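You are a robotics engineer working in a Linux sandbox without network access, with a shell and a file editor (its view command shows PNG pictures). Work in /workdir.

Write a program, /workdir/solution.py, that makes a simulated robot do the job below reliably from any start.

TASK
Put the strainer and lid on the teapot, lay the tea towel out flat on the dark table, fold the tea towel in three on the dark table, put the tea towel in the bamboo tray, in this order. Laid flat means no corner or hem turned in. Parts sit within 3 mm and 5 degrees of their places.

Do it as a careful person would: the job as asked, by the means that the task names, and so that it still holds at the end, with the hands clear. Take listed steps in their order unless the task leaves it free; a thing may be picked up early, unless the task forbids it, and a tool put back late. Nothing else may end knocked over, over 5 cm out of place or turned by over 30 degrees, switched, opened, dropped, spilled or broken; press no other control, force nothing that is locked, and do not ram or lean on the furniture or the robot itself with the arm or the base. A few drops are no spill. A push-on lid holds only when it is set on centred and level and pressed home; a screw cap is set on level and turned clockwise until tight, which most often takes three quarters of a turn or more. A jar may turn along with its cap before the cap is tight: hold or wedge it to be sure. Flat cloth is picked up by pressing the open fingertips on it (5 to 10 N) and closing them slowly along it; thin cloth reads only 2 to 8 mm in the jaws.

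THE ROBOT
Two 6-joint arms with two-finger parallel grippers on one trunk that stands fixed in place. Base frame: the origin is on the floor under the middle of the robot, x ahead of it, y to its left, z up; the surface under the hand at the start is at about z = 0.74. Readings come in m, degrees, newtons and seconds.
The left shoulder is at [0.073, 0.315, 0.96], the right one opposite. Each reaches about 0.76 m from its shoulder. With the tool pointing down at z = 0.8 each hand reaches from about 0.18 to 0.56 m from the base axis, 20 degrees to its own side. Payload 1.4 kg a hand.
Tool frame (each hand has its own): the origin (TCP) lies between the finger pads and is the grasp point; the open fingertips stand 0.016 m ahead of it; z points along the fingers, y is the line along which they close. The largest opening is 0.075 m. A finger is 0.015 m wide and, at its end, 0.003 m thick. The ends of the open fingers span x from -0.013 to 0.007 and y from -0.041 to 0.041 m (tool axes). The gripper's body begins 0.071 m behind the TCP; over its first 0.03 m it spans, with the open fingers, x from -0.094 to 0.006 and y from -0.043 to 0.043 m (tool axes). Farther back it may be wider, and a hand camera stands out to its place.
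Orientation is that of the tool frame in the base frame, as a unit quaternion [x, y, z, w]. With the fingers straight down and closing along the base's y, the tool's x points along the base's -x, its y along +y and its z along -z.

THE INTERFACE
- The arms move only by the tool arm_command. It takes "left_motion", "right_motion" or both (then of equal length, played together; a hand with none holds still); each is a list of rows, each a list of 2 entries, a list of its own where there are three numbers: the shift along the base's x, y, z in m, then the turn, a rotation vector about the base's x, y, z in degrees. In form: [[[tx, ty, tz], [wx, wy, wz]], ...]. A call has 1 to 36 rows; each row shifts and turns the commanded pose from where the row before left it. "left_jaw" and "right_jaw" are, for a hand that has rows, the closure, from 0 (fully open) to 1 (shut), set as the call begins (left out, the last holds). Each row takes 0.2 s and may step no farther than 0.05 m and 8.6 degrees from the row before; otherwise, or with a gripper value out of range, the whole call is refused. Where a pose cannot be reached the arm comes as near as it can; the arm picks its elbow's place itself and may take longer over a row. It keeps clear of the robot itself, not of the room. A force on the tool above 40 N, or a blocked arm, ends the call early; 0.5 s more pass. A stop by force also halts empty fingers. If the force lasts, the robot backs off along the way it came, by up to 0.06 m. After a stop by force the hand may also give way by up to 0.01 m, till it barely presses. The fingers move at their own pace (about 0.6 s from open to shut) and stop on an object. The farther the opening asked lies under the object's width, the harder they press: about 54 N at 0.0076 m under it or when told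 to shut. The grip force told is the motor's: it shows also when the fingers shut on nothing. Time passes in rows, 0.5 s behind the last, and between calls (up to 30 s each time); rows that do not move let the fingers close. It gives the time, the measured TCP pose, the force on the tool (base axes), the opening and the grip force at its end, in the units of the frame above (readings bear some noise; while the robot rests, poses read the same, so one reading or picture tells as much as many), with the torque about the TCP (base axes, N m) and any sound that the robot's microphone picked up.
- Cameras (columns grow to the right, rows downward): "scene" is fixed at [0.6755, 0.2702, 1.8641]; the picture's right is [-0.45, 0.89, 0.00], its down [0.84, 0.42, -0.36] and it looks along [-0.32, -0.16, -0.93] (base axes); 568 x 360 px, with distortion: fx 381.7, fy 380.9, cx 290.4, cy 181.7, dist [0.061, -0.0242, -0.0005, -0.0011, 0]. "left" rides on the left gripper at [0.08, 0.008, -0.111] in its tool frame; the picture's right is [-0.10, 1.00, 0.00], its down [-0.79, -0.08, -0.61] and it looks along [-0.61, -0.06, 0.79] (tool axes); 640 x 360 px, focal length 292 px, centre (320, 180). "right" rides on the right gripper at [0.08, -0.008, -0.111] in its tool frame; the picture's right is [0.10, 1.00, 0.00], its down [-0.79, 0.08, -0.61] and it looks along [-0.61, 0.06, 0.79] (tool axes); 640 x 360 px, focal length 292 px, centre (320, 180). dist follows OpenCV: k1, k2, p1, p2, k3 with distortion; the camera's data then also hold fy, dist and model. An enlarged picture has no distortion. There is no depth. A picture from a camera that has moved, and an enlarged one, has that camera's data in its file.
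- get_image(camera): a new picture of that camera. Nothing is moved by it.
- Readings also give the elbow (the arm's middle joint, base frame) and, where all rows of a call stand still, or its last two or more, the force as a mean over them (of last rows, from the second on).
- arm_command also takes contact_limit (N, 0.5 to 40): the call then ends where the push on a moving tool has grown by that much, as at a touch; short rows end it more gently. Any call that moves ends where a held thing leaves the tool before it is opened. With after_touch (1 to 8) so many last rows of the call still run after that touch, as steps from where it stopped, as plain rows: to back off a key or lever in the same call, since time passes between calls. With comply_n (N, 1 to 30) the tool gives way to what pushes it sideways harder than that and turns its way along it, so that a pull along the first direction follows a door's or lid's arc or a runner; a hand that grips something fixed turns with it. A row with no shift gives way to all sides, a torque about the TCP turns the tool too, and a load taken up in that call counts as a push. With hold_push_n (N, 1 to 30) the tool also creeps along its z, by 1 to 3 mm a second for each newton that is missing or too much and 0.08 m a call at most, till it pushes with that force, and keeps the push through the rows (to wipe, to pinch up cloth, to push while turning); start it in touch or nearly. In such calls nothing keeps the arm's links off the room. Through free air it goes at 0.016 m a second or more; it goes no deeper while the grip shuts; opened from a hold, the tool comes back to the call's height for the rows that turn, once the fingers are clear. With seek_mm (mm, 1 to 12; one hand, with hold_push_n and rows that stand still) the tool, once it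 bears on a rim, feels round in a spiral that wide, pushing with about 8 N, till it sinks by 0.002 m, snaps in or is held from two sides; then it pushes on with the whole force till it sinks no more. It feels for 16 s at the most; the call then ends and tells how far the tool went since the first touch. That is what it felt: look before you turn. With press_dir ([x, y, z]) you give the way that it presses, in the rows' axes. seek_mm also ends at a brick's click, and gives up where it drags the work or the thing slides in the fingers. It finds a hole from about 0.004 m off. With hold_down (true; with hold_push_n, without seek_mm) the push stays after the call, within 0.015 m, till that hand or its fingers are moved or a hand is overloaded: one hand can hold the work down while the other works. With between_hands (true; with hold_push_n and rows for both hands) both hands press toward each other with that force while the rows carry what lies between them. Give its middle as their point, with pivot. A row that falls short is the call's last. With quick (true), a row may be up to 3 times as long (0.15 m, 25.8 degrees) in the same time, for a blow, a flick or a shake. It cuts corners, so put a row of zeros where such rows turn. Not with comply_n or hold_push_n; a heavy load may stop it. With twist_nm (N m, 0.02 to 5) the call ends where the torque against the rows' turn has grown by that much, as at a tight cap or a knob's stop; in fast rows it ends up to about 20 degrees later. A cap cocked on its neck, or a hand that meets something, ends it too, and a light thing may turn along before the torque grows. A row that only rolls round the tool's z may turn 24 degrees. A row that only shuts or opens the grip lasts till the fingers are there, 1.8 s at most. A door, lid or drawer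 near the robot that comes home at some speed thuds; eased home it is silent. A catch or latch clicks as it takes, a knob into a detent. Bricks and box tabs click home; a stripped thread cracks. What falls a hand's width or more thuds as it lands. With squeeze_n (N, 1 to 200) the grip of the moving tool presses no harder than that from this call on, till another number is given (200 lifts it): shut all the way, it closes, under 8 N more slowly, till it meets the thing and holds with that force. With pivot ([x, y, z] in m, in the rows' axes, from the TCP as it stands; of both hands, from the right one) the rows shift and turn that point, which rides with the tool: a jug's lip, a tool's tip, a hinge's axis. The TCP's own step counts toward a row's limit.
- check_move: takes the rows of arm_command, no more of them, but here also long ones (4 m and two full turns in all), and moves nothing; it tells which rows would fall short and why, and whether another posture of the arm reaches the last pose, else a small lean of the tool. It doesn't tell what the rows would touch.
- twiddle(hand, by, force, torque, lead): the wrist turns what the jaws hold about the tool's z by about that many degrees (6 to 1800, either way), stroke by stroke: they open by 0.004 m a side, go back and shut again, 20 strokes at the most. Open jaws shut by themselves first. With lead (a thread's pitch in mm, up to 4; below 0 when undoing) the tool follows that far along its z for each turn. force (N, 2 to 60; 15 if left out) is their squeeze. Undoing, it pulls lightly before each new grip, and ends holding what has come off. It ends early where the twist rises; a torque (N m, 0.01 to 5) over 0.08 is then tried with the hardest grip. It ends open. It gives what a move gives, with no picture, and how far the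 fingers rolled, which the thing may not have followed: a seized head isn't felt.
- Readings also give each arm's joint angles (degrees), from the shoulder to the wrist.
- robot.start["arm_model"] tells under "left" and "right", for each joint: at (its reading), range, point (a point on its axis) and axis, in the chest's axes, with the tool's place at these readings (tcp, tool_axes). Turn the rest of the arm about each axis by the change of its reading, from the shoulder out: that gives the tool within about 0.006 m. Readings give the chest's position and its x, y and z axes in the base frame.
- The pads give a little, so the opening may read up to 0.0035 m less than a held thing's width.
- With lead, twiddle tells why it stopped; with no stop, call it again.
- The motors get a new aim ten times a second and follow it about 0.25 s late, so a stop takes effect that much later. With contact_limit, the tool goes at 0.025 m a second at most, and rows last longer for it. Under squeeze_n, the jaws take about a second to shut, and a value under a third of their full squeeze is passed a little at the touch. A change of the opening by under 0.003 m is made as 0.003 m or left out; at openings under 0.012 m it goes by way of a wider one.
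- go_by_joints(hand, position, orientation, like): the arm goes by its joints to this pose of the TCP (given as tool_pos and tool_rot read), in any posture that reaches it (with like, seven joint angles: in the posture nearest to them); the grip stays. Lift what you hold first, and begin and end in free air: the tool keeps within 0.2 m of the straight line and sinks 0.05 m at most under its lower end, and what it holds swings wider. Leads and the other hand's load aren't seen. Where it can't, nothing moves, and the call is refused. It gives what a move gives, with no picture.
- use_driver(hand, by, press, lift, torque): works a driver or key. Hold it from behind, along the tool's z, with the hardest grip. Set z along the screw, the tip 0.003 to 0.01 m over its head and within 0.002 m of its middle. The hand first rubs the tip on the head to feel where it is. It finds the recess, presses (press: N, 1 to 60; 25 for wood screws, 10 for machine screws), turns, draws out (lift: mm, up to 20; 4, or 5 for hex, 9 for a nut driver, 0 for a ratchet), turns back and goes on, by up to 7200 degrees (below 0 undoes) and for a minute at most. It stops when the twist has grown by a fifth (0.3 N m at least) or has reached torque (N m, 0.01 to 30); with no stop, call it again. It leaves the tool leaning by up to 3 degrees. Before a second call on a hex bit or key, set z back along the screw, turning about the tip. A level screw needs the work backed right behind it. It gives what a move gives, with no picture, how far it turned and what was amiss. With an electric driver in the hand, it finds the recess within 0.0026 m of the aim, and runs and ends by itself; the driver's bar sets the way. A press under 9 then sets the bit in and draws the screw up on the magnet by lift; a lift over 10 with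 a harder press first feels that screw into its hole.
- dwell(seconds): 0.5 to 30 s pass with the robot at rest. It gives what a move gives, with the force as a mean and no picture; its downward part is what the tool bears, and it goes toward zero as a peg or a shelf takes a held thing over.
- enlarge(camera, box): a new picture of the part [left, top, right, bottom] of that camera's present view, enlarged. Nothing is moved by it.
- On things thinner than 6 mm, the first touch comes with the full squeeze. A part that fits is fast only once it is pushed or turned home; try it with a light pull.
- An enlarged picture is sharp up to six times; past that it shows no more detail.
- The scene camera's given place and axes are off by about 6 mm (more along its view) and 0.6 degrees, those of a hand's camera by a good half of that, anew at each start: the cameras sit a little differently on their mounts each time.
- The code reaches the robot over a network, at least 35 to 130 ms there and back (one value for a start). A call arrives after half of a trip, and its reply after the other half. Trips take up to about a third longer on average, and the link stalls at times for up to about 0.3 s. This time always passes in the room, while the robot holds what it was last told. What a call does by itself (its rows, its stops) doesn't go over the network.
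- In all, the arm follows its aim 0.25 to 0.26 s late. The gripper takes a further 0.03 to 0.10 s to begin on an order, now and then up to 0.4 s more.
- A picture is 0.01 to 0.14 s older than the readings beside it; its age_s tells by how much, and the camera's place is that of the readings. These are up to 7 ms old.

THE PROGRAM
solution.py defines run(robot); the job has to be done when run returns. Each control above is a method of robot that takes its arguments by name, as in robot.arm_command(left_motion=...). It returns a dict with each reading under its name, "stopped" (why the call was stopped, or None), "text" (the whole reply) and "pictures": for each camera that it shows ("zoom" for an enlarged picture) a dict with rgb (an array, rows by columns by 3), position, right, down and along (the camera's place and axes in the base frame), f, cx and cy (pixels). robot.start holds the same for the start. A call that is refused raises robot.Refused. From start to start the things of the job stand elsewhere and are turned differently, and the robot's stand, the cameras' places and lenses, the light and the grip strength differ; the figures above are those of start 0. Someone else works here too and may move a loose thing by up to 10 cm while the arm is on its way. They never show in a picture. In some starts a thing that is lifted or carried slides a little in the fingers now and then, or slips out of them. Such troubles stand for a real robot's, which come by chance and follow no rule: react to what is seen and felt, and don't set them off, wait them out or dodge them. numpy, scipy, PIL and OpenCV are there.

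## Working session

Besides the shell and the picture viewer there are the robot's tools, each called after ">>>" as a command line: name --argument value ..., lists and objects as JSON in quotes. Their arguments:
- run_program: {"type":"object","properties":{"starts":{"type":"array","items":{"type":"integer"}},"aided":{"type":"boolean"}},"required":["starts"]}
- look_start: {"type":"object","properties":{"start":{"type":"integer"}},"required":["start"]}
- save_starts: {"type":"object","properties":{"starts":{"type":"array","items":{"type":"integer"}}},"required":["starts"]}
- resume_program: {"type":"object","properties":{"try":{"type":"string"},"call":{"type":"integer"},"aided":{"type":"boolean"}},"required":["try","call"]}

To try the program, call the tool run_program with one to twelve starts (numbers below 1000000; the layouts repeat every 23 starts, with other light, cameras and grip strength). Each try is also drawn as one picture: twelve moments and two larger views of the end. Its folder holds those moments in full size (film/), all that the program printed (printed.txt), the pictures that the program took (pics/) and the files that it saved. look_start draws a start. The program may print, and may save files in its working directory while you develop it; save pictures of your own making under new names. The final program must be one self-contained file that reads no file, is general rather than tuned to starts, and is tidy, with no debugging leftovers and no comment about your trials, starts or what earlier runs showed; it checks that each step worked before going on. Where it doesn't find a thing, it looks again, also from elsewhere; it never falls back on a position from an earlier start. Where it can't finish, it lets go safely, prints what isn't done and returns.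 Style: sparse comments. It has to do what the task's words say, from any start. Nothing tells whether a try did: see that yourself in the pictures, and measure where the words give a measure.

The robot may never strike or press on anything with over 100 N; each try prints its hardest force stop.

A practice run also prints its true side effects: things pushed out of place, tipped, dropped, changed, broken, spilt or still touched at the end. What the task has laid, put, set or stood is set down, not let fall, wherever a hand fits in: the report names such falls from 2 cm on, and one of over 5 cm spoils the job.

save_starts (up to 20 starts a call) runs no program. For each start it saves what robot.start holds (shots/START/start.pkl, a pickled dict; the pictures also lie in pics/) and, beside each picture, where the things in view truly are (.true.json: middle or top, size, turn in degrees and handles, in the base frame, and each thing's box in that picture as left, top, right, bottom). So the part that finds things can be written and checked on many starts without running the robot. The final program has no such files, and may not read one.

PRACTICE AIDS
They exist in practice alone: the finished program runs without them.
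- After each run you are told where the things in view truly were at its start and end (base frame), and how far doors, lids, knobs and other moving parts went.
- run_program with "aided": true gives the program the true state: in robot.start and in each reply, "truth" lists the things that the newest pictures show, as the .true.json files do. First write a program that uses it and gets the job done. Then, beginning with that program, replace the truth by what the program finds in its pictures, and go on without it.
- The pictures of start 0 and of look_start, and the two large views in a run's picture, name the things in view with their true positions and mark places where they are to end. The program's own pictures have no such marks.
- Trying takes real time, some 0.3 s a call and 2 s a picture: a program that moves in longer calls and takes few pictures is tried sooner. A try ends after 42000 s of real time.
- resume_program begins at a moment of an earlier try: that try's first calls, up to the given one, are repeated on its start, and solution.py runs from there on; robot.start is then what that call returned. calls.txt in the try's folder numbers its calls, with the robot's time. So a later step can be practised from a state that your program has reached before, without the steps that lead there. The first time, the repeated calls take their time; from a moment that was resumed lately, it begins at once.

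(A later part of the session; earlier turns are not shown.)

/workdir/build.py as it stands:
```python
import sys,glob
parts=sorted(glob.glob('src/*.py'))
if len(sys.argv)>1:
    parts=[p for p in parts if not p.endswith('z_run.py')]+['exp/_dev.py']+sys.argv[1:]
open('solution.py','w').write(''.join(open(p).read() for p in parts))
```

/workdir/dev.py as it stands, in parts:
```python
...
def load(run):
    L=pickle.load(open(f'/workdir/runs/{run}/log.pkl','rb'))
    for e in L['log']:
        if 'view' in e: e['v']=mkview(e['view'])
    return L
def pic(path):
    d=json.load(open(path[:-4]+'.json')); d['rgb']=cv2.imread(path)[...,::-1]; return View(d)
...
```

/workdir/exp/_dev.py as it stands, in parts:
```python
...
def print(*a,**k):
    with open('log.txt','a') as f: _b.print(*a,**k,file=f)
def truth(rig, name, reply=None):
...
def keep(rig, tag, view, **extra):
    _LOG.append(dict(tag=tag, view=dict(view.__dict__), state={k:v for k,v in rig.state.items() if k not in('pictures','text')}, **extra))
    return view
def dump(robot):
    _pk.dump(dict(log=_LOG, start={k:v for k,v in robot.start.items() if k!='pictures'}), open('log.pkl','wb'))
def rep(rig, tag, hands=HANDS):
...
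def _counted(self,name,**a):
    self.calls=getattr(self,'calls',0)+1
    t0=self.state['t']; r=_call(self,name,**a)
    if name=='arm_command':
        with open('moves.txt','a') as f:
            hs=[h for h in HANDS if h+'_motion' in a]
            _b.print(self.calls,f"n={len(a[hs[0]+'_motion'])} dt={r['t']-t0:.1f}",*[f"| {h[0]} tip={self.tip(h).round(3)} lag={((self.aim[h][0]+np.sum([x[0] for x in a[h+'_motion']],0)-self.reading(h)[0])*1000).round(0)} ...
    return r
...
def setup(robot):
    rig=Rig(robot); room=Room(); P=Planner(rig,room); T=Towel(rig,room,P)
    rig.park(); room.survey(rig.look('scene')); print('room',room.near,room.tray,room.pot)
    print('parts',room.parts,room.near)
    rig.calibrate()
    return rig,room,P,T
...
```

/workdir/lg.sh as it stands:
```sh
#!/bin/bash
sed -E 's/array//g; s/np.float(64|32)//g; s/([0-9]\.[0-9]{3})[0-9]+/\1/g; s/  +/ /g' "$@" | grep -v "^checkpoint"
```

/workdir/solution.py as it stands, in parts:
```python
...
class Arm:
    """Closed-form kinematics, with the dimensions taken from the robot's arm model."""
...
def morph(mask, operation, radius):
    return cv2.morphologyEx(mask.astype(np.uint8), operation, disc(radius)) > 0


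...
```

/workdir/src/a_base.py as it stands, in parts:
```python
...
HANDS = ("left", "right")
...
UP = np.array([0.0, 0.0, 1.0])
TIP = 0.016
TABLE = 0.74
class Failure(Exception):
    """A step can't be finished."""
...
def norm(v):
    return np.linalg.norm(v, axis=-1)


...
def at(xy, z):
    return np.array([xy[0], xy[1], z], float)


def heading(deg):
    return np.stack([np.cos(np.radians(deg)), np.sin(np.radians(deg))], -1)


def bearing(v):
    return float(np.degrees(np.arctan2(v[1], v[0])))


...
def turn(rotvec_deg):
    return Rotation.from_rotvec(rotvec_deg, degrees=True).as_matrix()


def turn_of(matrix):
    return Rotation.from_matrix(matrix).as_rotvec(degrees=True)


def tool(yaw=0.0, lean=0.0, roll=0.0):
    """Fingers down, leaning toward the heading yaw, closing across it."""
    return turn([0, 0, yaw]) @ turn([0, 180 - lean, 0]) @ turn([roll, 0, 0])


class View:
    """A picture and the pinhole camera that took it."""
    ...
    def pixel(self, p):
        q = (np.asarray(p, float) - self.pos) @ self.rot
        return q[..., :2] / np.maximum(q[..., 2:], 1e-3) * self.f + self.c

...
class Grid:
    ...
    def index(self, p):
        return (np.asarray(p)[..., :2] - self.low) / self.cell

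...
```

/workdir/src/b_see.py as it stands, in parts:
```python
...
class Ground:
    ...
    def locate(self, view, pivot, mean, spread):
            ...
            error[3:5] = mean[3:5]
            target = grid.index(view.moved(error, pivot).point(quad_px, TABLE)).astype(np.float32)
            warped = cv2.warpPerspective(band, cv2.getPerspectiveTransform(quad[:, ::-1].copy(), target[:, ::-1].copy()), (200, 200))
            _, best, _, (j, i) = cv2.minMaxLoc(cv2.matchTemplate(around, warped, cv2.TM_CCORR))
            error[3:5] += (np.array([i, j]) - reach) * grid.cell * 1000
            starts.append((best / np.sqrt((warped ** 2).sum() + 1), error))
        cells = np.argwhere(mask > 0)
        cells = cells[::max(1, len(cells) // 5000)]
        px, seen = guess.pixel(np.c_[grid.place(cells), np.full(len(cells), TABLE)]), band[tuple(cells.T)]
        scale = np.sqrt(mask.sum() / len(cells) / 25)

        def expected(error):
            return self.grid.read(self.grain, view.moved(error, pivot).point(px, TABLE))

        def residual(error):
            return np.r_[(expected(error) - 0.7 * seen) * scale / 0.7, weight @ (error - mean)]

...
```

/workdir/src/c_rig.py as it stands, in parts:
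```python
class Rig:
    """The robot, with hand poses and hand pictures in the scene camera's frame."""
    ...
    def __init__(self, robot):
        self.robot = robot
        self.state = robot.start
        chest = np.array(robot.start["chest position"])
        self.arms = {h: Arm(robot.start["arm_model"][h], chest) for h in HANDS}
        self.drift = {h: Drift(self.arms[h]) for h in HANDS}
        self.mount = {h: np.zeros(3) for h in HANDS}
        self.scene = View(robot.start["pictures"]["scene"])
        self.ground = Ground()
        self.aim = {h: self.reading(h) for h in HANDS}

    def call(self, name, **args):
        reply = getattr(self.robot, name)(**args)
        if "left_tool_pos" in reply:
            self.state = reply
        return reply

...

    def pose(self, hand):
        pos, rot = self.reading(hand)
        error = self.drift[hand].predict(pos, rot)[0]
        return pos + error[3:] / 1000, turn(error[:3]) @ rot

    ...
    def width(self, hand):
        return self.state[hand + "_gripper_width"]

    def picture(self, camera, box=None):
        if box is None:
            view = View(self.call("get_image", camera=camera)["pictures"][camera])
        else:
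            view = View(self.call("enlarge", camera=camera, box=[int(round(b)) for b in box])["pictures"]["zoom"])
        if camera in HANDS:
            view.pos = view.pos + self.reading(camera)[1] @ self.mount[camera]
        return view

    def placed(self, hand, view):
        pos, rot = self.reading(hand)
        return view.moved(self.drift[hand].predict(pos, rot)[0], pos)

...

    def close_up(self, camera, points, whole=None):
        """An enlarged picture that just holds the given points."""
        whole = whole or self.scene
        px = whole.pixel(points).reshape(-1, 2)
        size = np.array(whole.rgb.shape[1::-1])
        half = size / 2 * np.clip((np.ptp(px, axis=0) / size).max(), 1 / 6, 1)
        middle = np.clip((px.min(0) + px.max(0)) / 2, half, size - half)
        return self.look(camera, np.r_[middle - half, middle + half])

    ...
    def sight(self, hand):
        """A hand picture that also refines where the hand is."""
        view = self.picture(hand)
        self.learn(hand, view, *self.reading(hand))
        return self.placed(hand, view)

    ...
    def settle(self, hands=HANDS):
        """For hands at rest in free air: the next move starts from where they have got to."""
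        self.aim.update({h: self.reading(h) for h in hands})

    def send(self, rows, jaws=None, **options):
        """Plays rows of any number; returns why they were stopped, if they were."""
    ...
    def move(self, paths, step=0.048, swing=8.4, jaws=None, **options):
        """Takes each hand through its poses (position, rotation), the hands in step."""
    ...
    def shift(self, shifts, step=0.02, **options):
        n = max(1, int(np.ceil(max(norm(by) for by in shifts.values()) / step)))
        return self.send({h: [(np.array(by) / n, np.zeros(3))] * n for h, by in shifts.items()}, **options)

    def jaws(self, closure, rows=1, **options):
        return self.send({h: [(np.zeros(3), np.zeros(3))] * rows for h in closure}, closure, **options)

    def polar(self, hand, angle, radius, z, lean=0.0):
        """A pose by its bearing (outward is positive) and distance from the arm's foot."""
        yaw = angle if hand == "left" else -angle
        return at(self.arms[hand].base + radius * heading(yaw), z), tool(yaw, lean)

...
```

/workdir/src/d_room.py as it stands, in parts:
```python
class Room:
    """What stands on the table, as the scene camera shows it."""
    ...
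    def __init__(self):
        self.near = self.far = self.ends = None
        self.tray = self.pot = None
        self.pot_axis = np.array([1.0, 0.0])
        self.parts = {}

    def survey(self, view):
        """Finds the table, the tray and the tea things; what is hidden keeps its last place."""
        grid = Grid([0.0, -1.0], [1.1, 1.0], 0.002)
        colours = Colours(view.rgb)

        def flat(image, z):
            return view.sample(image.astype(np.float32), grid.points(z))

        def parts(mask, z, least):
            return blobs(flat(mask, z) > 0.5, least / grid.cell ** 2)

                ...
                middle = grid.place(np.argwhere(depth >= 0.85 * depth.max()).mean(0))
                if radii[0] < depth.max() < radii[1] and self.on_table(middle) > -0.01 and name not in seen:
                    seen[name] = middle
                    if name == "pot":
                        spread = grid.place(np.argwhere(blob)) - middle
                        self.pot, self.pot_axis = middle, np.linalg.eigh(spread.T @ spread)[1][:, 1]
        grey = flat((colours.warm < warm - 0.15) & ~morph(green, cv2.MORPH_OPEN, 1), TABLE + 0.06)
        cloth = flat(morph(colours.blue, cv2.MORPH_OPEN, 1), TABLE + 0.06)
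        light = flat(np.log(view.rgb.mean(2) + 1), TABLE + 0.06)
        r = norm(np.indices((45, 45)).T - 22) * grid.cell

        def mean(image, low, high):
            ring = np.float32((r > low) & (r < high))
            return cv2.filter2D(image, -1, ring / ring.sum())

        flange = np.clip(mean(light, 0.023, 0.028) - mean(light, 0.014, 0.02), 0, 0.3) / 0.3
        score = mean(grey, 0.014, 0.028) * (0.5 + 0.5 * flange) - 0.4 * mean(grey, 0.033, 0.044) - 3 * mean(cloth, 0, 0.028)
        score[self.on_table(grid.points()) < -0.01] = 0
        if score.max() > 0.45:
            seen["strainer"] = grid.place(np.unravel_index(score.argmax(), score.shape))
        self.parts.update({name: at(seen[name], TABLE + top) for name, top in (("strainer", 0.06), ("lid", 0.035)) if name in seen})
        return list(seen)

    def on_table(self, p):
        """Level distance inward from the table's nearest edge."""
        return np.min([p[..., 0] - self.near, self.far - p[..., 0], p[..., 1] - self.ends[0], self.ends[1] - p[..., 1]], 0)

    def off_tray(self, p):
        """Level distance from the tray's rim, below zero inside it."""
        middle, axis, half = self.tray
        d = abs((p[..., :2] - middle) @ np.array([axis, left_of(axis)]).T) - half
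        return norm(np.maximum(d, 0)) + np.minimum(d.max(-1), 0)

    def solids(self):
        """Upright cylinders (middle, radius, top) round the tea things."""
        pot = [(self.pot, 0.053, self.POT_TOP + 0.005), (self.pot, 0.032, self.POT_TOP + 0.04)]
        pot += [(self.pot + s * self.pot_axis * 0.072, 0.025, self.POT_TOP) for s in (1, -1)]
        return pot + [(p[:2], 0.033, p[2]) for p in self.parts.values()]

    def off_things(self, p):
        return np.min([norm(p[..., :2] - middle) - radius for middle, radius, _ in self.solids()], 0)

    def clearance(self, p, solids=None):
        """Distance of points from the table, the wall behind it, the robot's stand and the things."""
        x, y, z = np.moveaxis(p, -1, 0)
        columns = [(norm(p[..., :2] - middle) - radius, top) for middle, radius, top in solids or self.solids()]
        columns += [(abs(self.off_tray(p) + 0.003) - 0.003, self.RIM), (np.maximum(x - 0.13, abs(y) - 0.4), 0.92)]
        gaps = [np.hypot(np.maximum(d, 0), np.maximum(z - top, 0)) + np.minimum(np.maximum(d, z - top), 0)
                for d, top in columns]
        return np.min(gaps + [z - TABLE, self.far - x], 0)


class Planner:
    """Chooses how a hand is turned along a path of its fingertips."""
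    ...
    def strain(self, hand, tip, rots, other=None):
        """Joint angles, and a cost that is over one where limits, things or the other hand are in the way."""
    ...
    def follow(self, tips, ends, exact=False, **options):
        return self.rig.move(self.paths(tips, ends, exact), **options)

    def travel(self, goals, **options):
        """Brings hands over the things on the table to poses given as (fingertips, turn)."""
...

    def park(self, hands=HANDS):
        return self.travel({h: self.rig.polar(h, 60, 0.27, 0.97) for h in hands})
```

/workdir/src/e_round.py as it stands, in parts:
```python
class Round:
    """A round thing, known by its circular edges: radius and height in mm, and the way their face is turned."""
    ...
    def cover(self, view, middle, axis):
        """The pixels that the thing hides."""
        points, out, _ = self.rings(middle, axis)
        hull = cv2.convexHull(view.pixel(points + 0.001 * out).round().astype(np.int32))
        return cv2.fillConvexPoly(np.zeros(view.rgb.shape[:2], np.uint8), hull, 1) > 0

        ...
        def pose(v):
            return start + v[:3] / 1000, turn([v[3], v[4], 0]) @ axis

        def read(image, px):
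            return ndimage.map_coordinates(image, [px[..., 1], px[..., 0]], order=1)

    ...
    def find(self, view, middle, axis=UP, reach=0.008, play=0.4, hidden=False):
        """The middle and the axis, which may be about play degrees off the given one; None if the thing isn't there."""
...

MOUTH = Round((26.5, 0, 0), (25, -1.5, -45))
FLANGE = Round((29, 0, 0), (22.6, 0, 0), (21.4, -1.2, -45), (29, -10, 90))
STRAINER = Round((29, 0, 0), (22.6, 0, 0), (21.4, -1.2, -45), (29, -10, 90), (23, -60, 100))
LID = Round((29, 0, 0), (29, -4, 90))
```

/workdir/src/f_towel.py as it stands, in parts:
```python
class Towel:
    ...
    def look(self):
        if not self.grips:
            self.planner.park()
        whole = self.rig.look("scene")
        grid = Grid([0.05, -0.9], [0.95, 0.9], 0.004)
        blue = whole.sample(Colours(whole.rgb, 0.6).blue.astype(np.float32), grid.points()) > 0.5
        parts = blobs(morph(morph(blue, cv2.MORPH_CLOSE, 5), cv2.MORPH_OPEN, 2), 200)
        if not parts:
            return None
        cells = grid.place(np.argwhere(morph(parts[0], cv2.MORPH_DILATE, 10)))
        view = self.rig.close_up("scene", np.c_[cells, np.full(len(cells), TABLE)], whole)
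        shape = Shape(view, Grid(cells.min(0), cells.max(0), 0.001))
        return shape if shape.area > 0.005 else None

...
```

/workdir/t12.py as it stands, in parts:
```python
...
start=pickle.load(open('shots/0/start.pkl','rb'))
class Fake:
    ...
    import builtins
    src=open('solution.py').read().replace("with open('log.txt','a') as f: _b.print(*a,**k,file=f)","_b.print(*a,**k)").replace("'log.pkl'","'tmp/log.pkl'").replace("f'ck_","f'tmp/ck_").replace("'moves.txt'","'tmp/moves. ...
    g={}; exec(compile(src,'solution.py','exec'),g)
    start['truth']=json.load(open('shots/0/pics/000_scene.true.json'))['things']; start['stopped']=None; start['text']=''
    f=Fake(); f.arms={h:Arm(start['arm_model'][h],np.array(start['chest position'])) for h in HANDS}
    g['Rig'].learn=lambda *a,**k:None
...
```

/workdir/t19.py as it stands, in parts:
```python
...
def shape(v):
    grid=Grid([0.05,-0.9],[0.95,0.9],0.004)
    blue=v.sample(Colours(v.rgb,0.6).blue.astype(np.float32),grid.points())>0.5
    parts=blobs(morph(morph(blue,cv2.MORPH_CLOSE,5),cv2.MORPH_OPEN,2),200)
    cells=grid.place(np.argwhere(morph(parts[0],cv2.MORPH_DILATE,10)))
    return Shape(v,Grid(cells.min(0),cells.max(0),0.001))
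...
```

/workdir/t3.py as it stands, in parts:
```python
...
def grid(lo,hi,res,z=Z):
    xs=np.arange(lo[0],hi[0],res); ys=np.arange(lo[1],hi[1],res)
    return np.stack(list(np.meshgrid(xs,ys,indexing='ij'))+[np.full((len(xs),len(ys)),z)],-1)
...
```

```bash
cd /workdir && python3 - <<'EOF'
s=open('src/e_round.py').read()
s=s.replace("MOUTH = Round((26.5, 0, 0), (25, -1.5, -45))","MOUTH = Round((27.5, 0, 0), (26, -1.3, -45))").replace("(23, -60, 100)","(24.2, -57.2, 100)")
open('src/e_round.py','w').write(s)

s=open('src/c_rig.py').read()
s=s.replace('''        self.robot = robot
        self.state = robot.start
''','''        self.robot = robot
        self.state, self.latest = None, {}
        self.take_in(robot.start)
''')
s=s.replace('''        self.scene = View(robot.start["pictures"]["scene"])
''','''        self.first = {name: (View(pic), self.latest.get(name)) for name, pic in robot.start["pictures"].items()}
''')
a=s.index("    def call(self, name"); b=s.index("    def pose(self, hand)")
s=s[:a]+'''    def take_in(self, reply):
        self.state = reply
        for h in HANDS:
            self.latest[h] = np.array(reply[h + "_tool_pos"]), Rotation.from_quat(reply[h + "_tool_rot"]).as_matrix()

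    def call(self, name, **args):
        reply = getattr(self.robot, name)(**args)
        if "left_tool_pos" in reply:
            self.take_in(reply)
        return reply

    def reading(self, hand):
        return self.latest[hand]

'''+s[b:]
s=s.replace('''        if camera in HANDS:
            view.pos = view.pos + self.reading(camera)[1] @ self.mount[camera]
        return view
''','''        if camera in HANDS:
            first, (pos, rot) = self.first[camera]
            change = view.rot @ first.rot.T
            self.latest[camera] = view.pos + change @ (pos - first.pos), change @ rot
            view.pos = view.pos + change @ rot @ self.mount[camera]
        return view
''')
a=s.index("    def close_up(self"); b=s.index("        size = np.array(whole.rgb")
s=s[:a]+'''    def close_up(self, camera, points):
        """An enlarged picture that just holds the given points."""
        whole, then = self.first[camera]
        if camera in HANDS:
            pos, rot = self.pose(camera)
            points = then[0] + ((points - pos) @ rot - self.mount[camera]) @ then[1].T
        px = whole.pixel(points).reshape(-1, 2)
'''+s[b:]
s=s.replace('''    def park(self, hands=HANDS):
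        return self.move({h: [self.polar(h, 65, 0.26, 1.0)] for h in hands})

''','''    def rise(self):
        """Takes both hands aside, above anything on the table."""
        self.move({h: [self.polar(h, 65, 0.26, 0.99)] for h in HANDS})

''')
open('src/c_rig.py','w').write(s)

s=open('src/d_room.py').read()
s=s.replace('''        self.parts = {}
''','''        self.parts, self.pot_top = {}, self.POT_TOP
''').replace("(self.pot, 0.032, self.POT_TOP + 0.04)","(self.pot, 0.032, self.pot_top)")
s=s.replace("def clearance(self, p, solids=None):","def clearance(self, p):").replace("in solids or self.solids()]","in self.solids()]")
s=s.replace('''    def survey(self, view):
        """Finds the table, the tray and the tea things; what is hidden keeps its last place."""''','''    def survey(self, view, wrong=()):
        """Finds the table, the tray and the tea things, but not at places known to be wrong; returns their names."""''')
s=s.replace('''        score[self.on_table(grid.points()) < -0.01] = 0
''','''        score[self.on_table(grid.points()) < -0.01] = 0
        for place in wrong:
            score[norm(grid.points()[..., :2] - place[:2]) < 0.015] -= 0.3
''')
s=s.replace('''        self.parts.update({name: at(seen[name], TABLE + top) for name, top in (("strainer", 0.06), ("lid", 0.035)) if name in seen})''','''        self.parts = {name: at(seen[name], TABLE + top) for name, top in (("strainer", 0.06), ("lid", 0.035)) if name in seen}''')
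open('src/d_room.py','w').write(s)

s=open('src/f_towel.py').read()
s=s.replace("np.full(len(cells), TABLE)], whole)","np.full(len(cells), TABLE)])")
open('src/f_towel.py','w').write(s)
s=open('exp/_dev.py').read()
s=s.replace("rig.park(); room","rig.rise(); room")
open('exp/_dev.py','w').write(s)
EOF
cat > src/f_teapot.py <<'EOF'


# Heights are those of a part's first edge: over the table, over its seat's first edge, and of the fingertips over it.
Part = collections.namedtuple("Part", "name shape seat standing seated depth grip width")


class Teapot:
    """Puts the strainer and the lid on the teapot with the left hand."""

    PARTS = (Part("strainer", STRAINER, MOUTH, 0.06, 0.01, 0.05, -0.008, 0.057),
             Part("lid", LID, FLANGE, 0.0115, 0.004, 0.0075, 0.0105, 0.017))
    LEANS = (0, 10, 20, 30, 38)
    HAND = "left"

    def __init__(self, rig, room, planner):
        self.rig, self.room, self.planner = rig, room, planner
        self.wrong = []

    def survey(self):
        self.planner.park()
        self.room.survey(self.rig.look("scene"), self.wrong)

    def look(self, *middles):
        corners = 0.042 * np.array([[1, 1, 0], [1, -1, 0], [-1, 1, 0], [-1, -1, 0]])
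        return self.rig.close_up(self.HAND, np.concatenate([middle + corners for middle in middles]))

    def grip_pose(self, part, middle, rot):
        """The tool's place with the fingertips' lowest corner at the part's grip height."""
        return middle + (part.grip + 0.007 * abs(rot[2, 0])) * UP + 0.004 * rot[:, 2] * [1, 1, 0] - TIP * rot[:, 2]

    def turns(self, part, here, there):
        """The hand's turns for taking a part and for setting it down, at one lean; and their cost."""
        rots = np.array([[tool(yaw, lean) for yaw in range(-180, 180, 5)] for lean in self.LEANS])
        costs = []
        for middle, rise in ((here, 0.05), (there, part.depth + 0.02)):
            (q, low), (_, high) = (self.planner.strain(self.HAND, middle + (part.grip + z) * UP, rots) for z in (0, rise))
            costs.append(low + high + (q[..., 5] / 200) ** 2)
        total = costs[0].min(1) + costs[1].min(1) + (np.array(self.LEANS) / 60) ** 2
        k = total.argmin()
        return rots[k, costs[0][k].argmin()], rots[k, costs[1][k].argmin()], total[k]

    def nudge(self, pos, rot, **options):
        """Moves the command by what the hand lacks of a pose."""
        here, turned = self.rig.pose(self.HAND)
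        n = int(max(norm(pos - here) / 0.02, norm(turn_of(rot @ turned.T)) / 5)) + 1
        return self.rig.send({self.HAND: [((pos - here) / n, turn_of(rot @ turned.T) / n)] * n}, **options)

    def holds(self, part):
        return abs(self.rig.width(self.HAND) - part.width) < 0.005

    def let_go(self, part):
        self.rig.jaws({self.HAND: max(0, 1 - (part.width + 0.025) / 0.075)}, rows=2)
        self.rig.settle([self.HAND])
        self.rig.shift({self.HAND: 0.04 * UP})

    def take(self, part, middle, rot):
        """Grips a part that was seen near a place; returns its middle."""
        rig, hand = self.rig, self.HAND
        self.planner.travel({hand: (self.grip_pose(part, middle, rot) + TIP * rot[:, 2] + 0.045 * UP, rot)}, jaws={hand: 0})
        rig.sight(hand)
        for reach in (0.016, 0.006, 0.004, 0.004):
            found = part.shape.find(self.look(middle), middle, reach=reach, play=2)
            if not found:
                self.wrong.append(middle)
                rig.shift({hand: 0.04 * UP})
                raise Mishap
            middle = found[0]
            if norm(self.grip_pose(part, middle, rot) - rig.pos(hand)) < 0.0016:
                break
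            self.nudge(self.grip_pose(part, middle, rot), rot)
        rig.jaws({hand: 1}, rows=3, squeeze_n=30)
        if not self.holds(part):
            self.let_go(part)
            raise Mishap
        rig.settle([hand])
        self.room.parts.pop(part.name, None)
        return middle

    def align(self, part, inside, seat, height):
        """Brings the held part level to a height over its seat, by sight; returns both middles, or None."""
        rig, hand = self.rig, self.HAND
        for k in range(8):
            if not self.holds(part):
                raise Mishap
            pos, rot = rig.pose(hand)
            view = self.look(pos + rot @ inside[0], seat)
            pos, rot = rig.pose(hand)
            tries = (part.shape.find(view, pos + rot @ inside[0], rot @ turn([0, tilt, 0]) @ inside[1], play=4)
                     for tilt in (0, 7, -7, 15, -15))
            held = next(filter(None, tries), None)
            found = held and part.seat.find(view, seat, reach=0.006 if k else 0.014, hidden=part.shape.cover(view, *held))
            if not found:
                return None
            seat, inside[:] = found[0], [(held[0] - pos) @ rot, held[1] @ rot]
            level = np.degrees(np.cross(held[1], UP))
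            miss = seat + height * UP - held[0]
            if norm(miss[:2]) < 0.0006 + 0.00015 * k and abs(miss[2]) < 0.004 and norm(level) < 1.2:
                return held[0], seat
            self.nudge(seat + height * UP + turn(level) @ (pos - held[0]), turn(level) @ rot)
        return None

    def insert(self, part, middle, seat):
        """Lowers an aligned part and presses it home; False if it stops short."""
        pos, rot = self.rig.pose(self.HAND)
        home = pos + seat + part.seated * UP - middle
        for height in [part.depth - 0.01, 0.02, 0.003] if part.depth > 0.02 else [part.depth + 0.001]:
            if self.nudge(home + height * UP, rot) or self.rig.pos(self.HAND)[2] > home[2] + height + 0.007:
                return False
        self.nudge(home - 0.008 * UP, rot)
        return self.rig.pos(self.HAND)[2] < home[2] + 0.004 and self.holds(part)

    def seat(self, part):
        return at(self.room.pot, self.room.pot_top)

    def put_on(self, part, middle):
        """Takes a part from a place to the teapot; returns where it lies then, and whether it sits."""
        rig, hand = self.rig, self.HAND
        first, last, _ = self.turns(part, middle, self.seat(part) + part.seated * UP)
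        middle = self.take(part, middle, first)
        pos, rot = rig.pose(hand)
        inside = [(middle - pos) @ rot, UP @ rot]
        height = part.seated + part.depth + 0.014
        for _ in range(4):
            seat = self.seat(part)
            tip = seat + height * UP + last @ (TIP * UP - inside[0])
            self.planner.follow({hand: [at(rig.tip(hand), tip[2] + 0.008), tip + 0.008 * UP, tip]}, {hand: last}, exact=True, step=0.035)
            rig.settle([hand])
            rig.sight(hand)
            aligned = self.align(part, inside, seat, height)
            if aligned and self.insert(part, *aligned):
                self.let_go(part)
                home = aligned[1] + part.seated * UP
                found = (FLANGE if part.seat is MOUTH else LID).find(self.look(home), home, play=4)
                return found and (found[0], abs(found[0][2] - home[2]) < 0.003 and norm(found[1][:2]) < 0.05)
            rig.settle([hand])
            self.nudge(at(rig.pos(hand), tip[2] + 0.03), rig.rot(hand))
            if not aligned:
                self.survey()
                self.room.parts.pop(part.name, None)
                last = turn([0, 0, bearing(self.room.pot - rig.arms[hand].base) - bearing(seat[:2] - rig.arms[hand].base)]) @ last
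        self.planner.travel({hand: (middle + first @ (TIP * UP - inside[0]), first)})
        self.let_go(part)

    def close(self):
        for part in self.PARTS:
            lies = None
            for attempt in range(8):
                if attempt and not lies:
                    self.survey()
                if not lies and part.name not in self.room.parts:
                    continue
                try:
                    lies = self.put_on(part, lies[0] if lies else at(self.room.parts[part.name], TABLE + part.standing))
                except Mishap:
                    lies = None
                if lies and lies[1]:
                    break
            else:
                raise Failure(f"the {part.name} is not on the teapot")
            self.room.pot, self.room.pot_top = lies[0][:2], self.room.pot_top + part.seated
        self.room.pot_top += 0.024
        self.rig.jaws({self.HAND: 0}, squeeze_n=200)
EOF
cat > t24.py <<'EOF'
from dev import *
import pickle
class R: start=pickle.load(open('shots/0/start.pkl','rb'))
rig=Rig(R); rng=np.random.default_rng(0)
for s in range(23):
    T={t['name']:t for t in json.load(open(f'shots/{s}/pics/000_scene.true.json'))['things']}
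    room=Room(); room.survey(pic(f'shots/{s}/pics/000_scene.png')); room.tray=room.tray or (np.array([.5,-.4]),np.array([1.,0]),np.array([.185,.115]))
    room.pot=np.array(T['teapot']['centre'][:2]); P=Planner(rig,room); K=Teapot(rig,room,P); out=[]
    for part,n in zip(K.PARTS,('tea strainer','teapot lid')):
        c=at(T[n]['centre'],TABLE+part.standing); room.parts.pop(part.name)
        a,b,cost=K.turns(part,c,K.seat(part)+part.seated*UP); cs=[]
        for d in range(0,360,45):
            p=c+at(.08*heading(d),0)
            if room.on_table(p)>.03 and room.off_things(p)>.035: cs.append(round(float(K.turns(part,p,K.seat(part)+part.seated*UP)[2]),1))
        out+=[part.name[:3],round(np.degrees(np.arccos(-a[2,2]))),round(bearing(-a[:2,0])),round(cost,1),'max',max(cs)]; room.pot_top+=part.seated
    print(s,*out)
EOF
python3 t24.py | ./lg.sh
```

```text
/workdir/t24.py:15: RuntimeWarning: invalid value encountered in arccos
  out+=[part.name[:3],round(np.degrees(np.arccos(-a[2,2]))),round(bearing(-a[:2,0])),round(cost,1),'max',max(cs)]; room.pot_top+=part.seated
Traceback (most recent call last):
  File "/workdir/t24.py", line 15, in <module>
    out+=[part.name[:3],round(np.degrees(np.arccos(-a[2,2]))),round(bearing(-a[:2,0])),round(cost,1),'max',max(cs)]; room.pot_top+=part.seated
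                        ~~~~~^^^^^^^^^^^^^^^^^^^^^^^^^^^^^^^^
ValueError: cannot convert float NaN to integer
```

```bash
cd /workdir && sed -i 's/np.arccos(-a\[2,2\])/np.arccos(-a[2,2]*.9999999)/' t24.py && python3 t24.py | ./lg.sh
```

```text
0 str 0 -5 0.0 max 0.0 lid 0 -20 0.0 max 0.0
1 str 38 -15 0.4 max 0.4 lid 38 -55 0.4 max 0.5
2 str 0 10 0.0 max 0.0 lid 0 -45 0.0 max 0.0
3 str 10 -5 0.0 max 0.2 lid 10 -40 0.0 max 0.3
4 str 38 -90 0.6 max 0.8 lid 30 105 0.4 max 0.5
5 str 0 35 0.0 max 0.0 lid 0 -20 0.0 max 0.0
6 str 20 -15 0.1 max 0.1 lid 10 -50 0.1 max 0.1
7 str 20 25 0.1 max 0.1 lid 20 -20 0.1 max 0.1
8 str 20 25 0.1 max 0.1 lid 20 -20 0.1 max 0.1
9 str 20 25 0.1 max 0.1 lid 20 -10 0.1 max 0.1
10 str 0 -30 0.0 max 0.0 lid 0 -20 0.0 max 0.1
11 str 0 35 0.0 max 0.0 lid 0 15 0.0 max 0.0
12 str 10 5 0.0 max 0.0 lid 0 -10 0.0 max 0.0
13 str 30 35 0.3 max 0.3 lid 20 0 0.1 max 0.1
14 str 0 -35 0.7 max 0.1 lid 20 -10 0.1 max 0.2
15 str 38 -55 0.4 max 0.4 lid 30 -50 0.3 max 0.3
16 str 10 -30 0.0 max 0.0 lid 10 -35 0.0 max 0.0
17 str 20 0 0.1 max 0.1 lid 10 -35 0.0 max 0.0
18 str 30 20 0.3 max 0.3 lid 30 -10 0.3 max 0.3
19 str 0 20 0.0 max 0.0 lid 0 -55 10.0 max 0.0
20 str 10 -10 0.0 max 0.1 lid 0 -5 0.0 max 0.0
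21 str 10 25 0.0 max 0.0 lid 10 -10 0.0 max 0.1
22 str 20 10 0.1 max 0.1 lid 20 -10 0.1 max 0.1
```

```bash
cd /workdir && python3 - <<'EOF'
s=open('src/f_teapot.py').read()
s=s.replace('''    LEANS = (0, 10, 20, 30, 38)
''','')
s=s.replace("def turns(self, part, here, there):","def turns(self, part, here, there, leans=(0, 10, 20, 30, 38)):").replace("self.LEANS","leans")
s=s.replace('''    def seat(self, part):
        return at(self.room.pot, self.room.pot_top)

''','''    def set_down(self, part, inside, spot, rot):
        tip = spot + rot @ (TIP * UP - inside[0])
        self.planner.follow({self.HAND: [at(p, max(self.rig.tip(self.HAND)[2], tip[2] + 0.02)) for p in (self.rig.tip(self.HAND), tip)]
                             + [tip - 0.004 * UP]}, {self.HAND: rot}, exact=True, step=0.025)
        self.let_go(part)

    def inside(self, middle):
        """The place and the axis of a part that was just gripped, in the tool's frame."""
        pos, rot = self.rig.pose(self.HAND)
        return [(middle - pos) @ rot, UP @ rot]

    def move_aside(self, part, middle, home, cost):
        """Moves a part to a free place from which it is easier to bring home, if there is one."""
        spots = [middle + at(r * heading(a), 0) for r in (0.06, 0.1) for a in range(0, 360, 45)]
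        self.room.parts.pop(part.name, None)
        plans = [(self.turns(part, middle, p, (-30, -20, -10, 0, 20)), self.turns(part, p, home)[2], p)
                 for p in spots if self.room.free(p) > 0.045]
        plans = [(turns[2] + onward, turns, p) for turns, onward, p in plans if turns[2] + onward < cost - 1]
        if plans:
            _, (first, last, _), spot = min(plans, key=lambda plan: plan[0])
            middle = self.take(part, middle, first)
            self.set_down(part, self.inside(middle), at(spot, middle[2]), last)
            return spot

''')
a=s.index("        first, last, _ = self.turns(part, middle, self.seat"); b=s.index("        height = part.seated + part.depth")
s=s[:a]+'''        home = at(self.room.pot, self.room.pot_top + part.seated)
        first, last, cost = self.turns(part, middle, home)
        if cost > 2 and (spot := self.move_aside(part, middle, home, cost)) is not None:
            return spot, False
        middle = self.take(part, middle, first)
        inside = self.inside(middle)
'''+s[b:]
s=s.replace("seat = self.seat(part)\n","seat = at(self.room.pot, self.room.pot_top)\n")
s=s.replace('''        self.planner.travel({hand: (middle + first @ (TIP * UP - inside[0]), first)})
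        self.let_go(part)
''','''        self.set_down(part, inside, middle, first)
''')
open('src/f_teapot.py','w').write(s)
s=open('src/d_room.py').read()
s=s.replace('''        self.parts, self.pot_top = {}, self.POT_TOP
''','''        self.parts, self.pot_top = {}, self.POT_TOP
        self.cloth = np.zeros((0, 2))
''')
s=s.replace('''        light = flat(np.log''','''        self.cloth = grid.place(np.argwhere(flat(morph(colours.blue, cv2.MORPH_OPEN, 1), TABLE + 0.01) > 0.5))
        light = flat(np.log''')
s=s.replace('''    def clearance(self, p):''','''    def free(self, p):
        """Level distance from anything on the table, and from its edge."""
        return min(self.on_table(p), self.off_things(p), self.off_tray(p), norm(self.cloth - p[:2]).min(initial=1) - 0.015)

    def clearance(self, p):''')
open('src/d_room.py','w').write(s)
s=open('exp/_dev.py').read()
s+='''
_find=Round.find
_RIG=[]
def _kfind(self,view,middle,*a,**k):
    r=_find(self,view,middle,*a,**k); n=[x for x in ('MOUTH','FLANGE','STRAINER','LID') if globals()[x] is self][0]
    print('      find',n,None if r is None else (((r[0]-middle)*1000).round(1),np.degrees(r[1][:2]).round(1)),round(self.debug[0],2),int(self.debug[1]))
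    if _RIG and (r is None or self.debug[0]<.6 or getattr(_RIG[0],'keepall',0)): keep(_RIG[0],n,view,middle=middle,args=(a,k),result=r)
    return r
Round.find=_kfind
def tr(rig,tag):
    r=rig.call('get_image',camera='scene')
    print('   truth',tag,'t',rig.state['t'],'real',round(_time.time()-_T0),*[(t['name'][-4:],t['centre'],t['tilt']) for t in r.get('truth',[]) if t['name'] in('teapot','tea strainer','teapot lid')])
def _trace(cls,name,after=None):
    f=getattr(cls,name)
    def g(self,*a,**k):
        try: r=f(self,*a,**k)
        except Mishap:
            print('  ',name,'MISHAP'); raise
        print('  ',name,'->',r,'t',self.rig.state['t'])
        if after: after(self)
        return r
    setattr(cls,name,g)
for _n in ('take','align','insert','move_aside'): _trace(Teapot,_n)
_trace(Teapot,'put_on',lambda K:tr(K.rig,'put'))
_trace(Teapot,'survey',lambda K:(print('    ',K.room.parts,K.room.pot),tr(K.rig,'survey')))
'''
s=s.replace("rig=Rig(robot); room=Room(); P","rig=Rig(robot); _RIG.append(rig); room=Room(); P")
open('exp/_dev.py','w').write(s)
EOF
cat > exp/e14.py <<'EOF'
@guarded
def run(robot):
    rig,room,P,T=setup(robot); P.park(['right'])
    Teapot(rig,room,P).close(); P.park(); tr(rig,'end')
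EOF
python3 build.py exp/e14.py
cat > t25.py <<'EOF'
# dry run of the teapot step with faked fits
from t12 import *
src=open('solution.py').read().replace("with open('log.txt','a') as f: _b.print(*a,**k,file=f)","_b.print(*a,**k)").replace("'log.pkl'","'tmp/log.pkl'").replace("'moves.txt'","'tmp/moves.txt'")
g={}; exec(compile(src,'solution.py','exec'),g)
st=pickle.load(open(f'shots/{sys.argv[1]}/start.pkl','rb')); start.update(st); start['stopped']=None; start['text']=''
f=Fake(); f.arms={h:Arm(start['arm_model'][h],np.array(start['chest position'])) for h in HANDS}
g['Rig'].learn=lambda *a,**k:None
g['Round'].find=lambda s,v,m,a=UP,**k:(m,a)
g['Teapot'].holds=lambda s,p:True
pic_=g['Rig'].picture
def pc(rig,c,b=None):
    l=dict(rig.latest); v=pic_(rig,c,b); rig.latest=l; return v
g['Rig'].picture=pc
g['run'](f)
EOF
python3 t25.py 19 2>&1 | ./lg.sh | cut -c1-160 | tail -48
```

```text
left 3 [0.441 0.122 0.9 ] [ 0. 0. -1.] margin 12.0
right 3 [ 0.441 -0.123 0.9 ] [ 0. -0. -1.] margin 12.0
right 12 [ 0.195 -0.534 0.986] [-0. -0. -1.] margin 10.5
left 11 [0.266 0.404 0.853] [-0. 0. -1.] margin 10.3
left 3 [0.266 0.404 0.808] [-0. 0. -1.] margin 30.4
left 3 [0.266 0.404 0.808] [-0. 0. -1.] margin 30.4
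 SHUT l z=0.792 F=1 lean=0 open=75 w=74.9 
 take -> [0.266 0.404 0.8 ] t 0.0
left 9 [0.411 0.45 0.898] [ 0. 0. -1.] margin 19.8
 align -> (([0.410, 0.449, 0.89 ]), ([0.410, 0.449, 0.816 ])) t 0.0
left 2 [0.411 0.45 0.874] [ 0. 0. -1.] margin 22.2
left 2 [0.411 0.45 0.854] [ 0. 0. -1.] margin 26.6
left 1 [0.411 0.45 0.837] [ 0. 0. -1.] margin 31.8
left 1 [0.411 0.45 0.826] [ 0. 0. -1.] margin 33.8
 insert -> True t 0.0
left 2 [0.411 0.45 0.826] [ 0. 0. -1.] margin 33.8
left 2 [0.411 0.45 0.866] [ 0. 0. -1.] margin 26.2
 put_on -> (([0.410, 0.449, 0.826 ]), np.True_) t 0.0
 truth put t 0.0 real 3
left 10 [0.205 0.286 0.824] [-0.5 -0. -0.87] margin 9.3
left 3 [0.205 0.286 0.779] [-0.5 -0. -0.87] margin 1.7
left 3 [0.205 0.286 0.779] [-0.5 -0. -0.87] margin 1.7
 SHUT l z=0.765 F=1 lean=30 open=75 w=74.9 
 take -> [0.199 0.286 0.751] t 0.0
left 6 [0.265 0.286 0.775] [-0.5 0.04 -0.87] margin 2.5
left 2 [0.265 0.286 0.775] [-0.5 0.04 -0.87] margin 31.2
left 2 [0.265 0.286 0.815] [-0.5 0.04 -0.87] margin 24.2
 move_aside -> [0.259 0.286 0.751] t 0.0
 put_on -> (([0.259, 0.286, 0.751]), False) t 0.0
 truth put t 0.0 real 3
left 4 [0.259 0.286 0.823] [-0. 0. -1.] margin 31.3
left 3 [0.259 0.286 0.778] [-0. 0. -1.] margin 25.6
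left 3 [0.259 0.286 0.778] [-0. 0. -1.] margin 25.6
 SHUT l z=0.762 F=1 lean=0 open=75 w=74.9 
 take -> [0.259 0.286 0.751] t 0.0
left 11 [0.411 0.45 0.878] [ 0. 0. -1.] margin 23.9
 align -> (([0.410, 0.449, 0.851]), ([0.410, 0.449, 0.826 ])) t 0.0
left 1 [0.411 0.45 0.865] [ 0. 0. -1.] margin 26.4
left 1 [0.411 0.45 0.848] [ 0. 0. -1.] margin 29.6
 insert -> True t 0.0
left 2 [0.411 0.45 0.848] [ 0. 0. -1.] margin 29.6
left 2 [0.411 0.45 0.888] [ 0. 0. -1.] margin 21.7
 put_on -> (([0.410, 0.449, 0.83 ]), np.True_) t 0.0
 truth put t 0.0 real 3
left 1 [0.411 0.45 0.888] [ 0. 0. -1.] margin 21.7
left 7 [0.195 0.534 0.986] [ 0. 0. -1.] margin 10.5
right 7 [ 0.195 -0.534 0.986] [ 0. -0. -1.] margin 10.5
 truth end t 0.0 real 3
```

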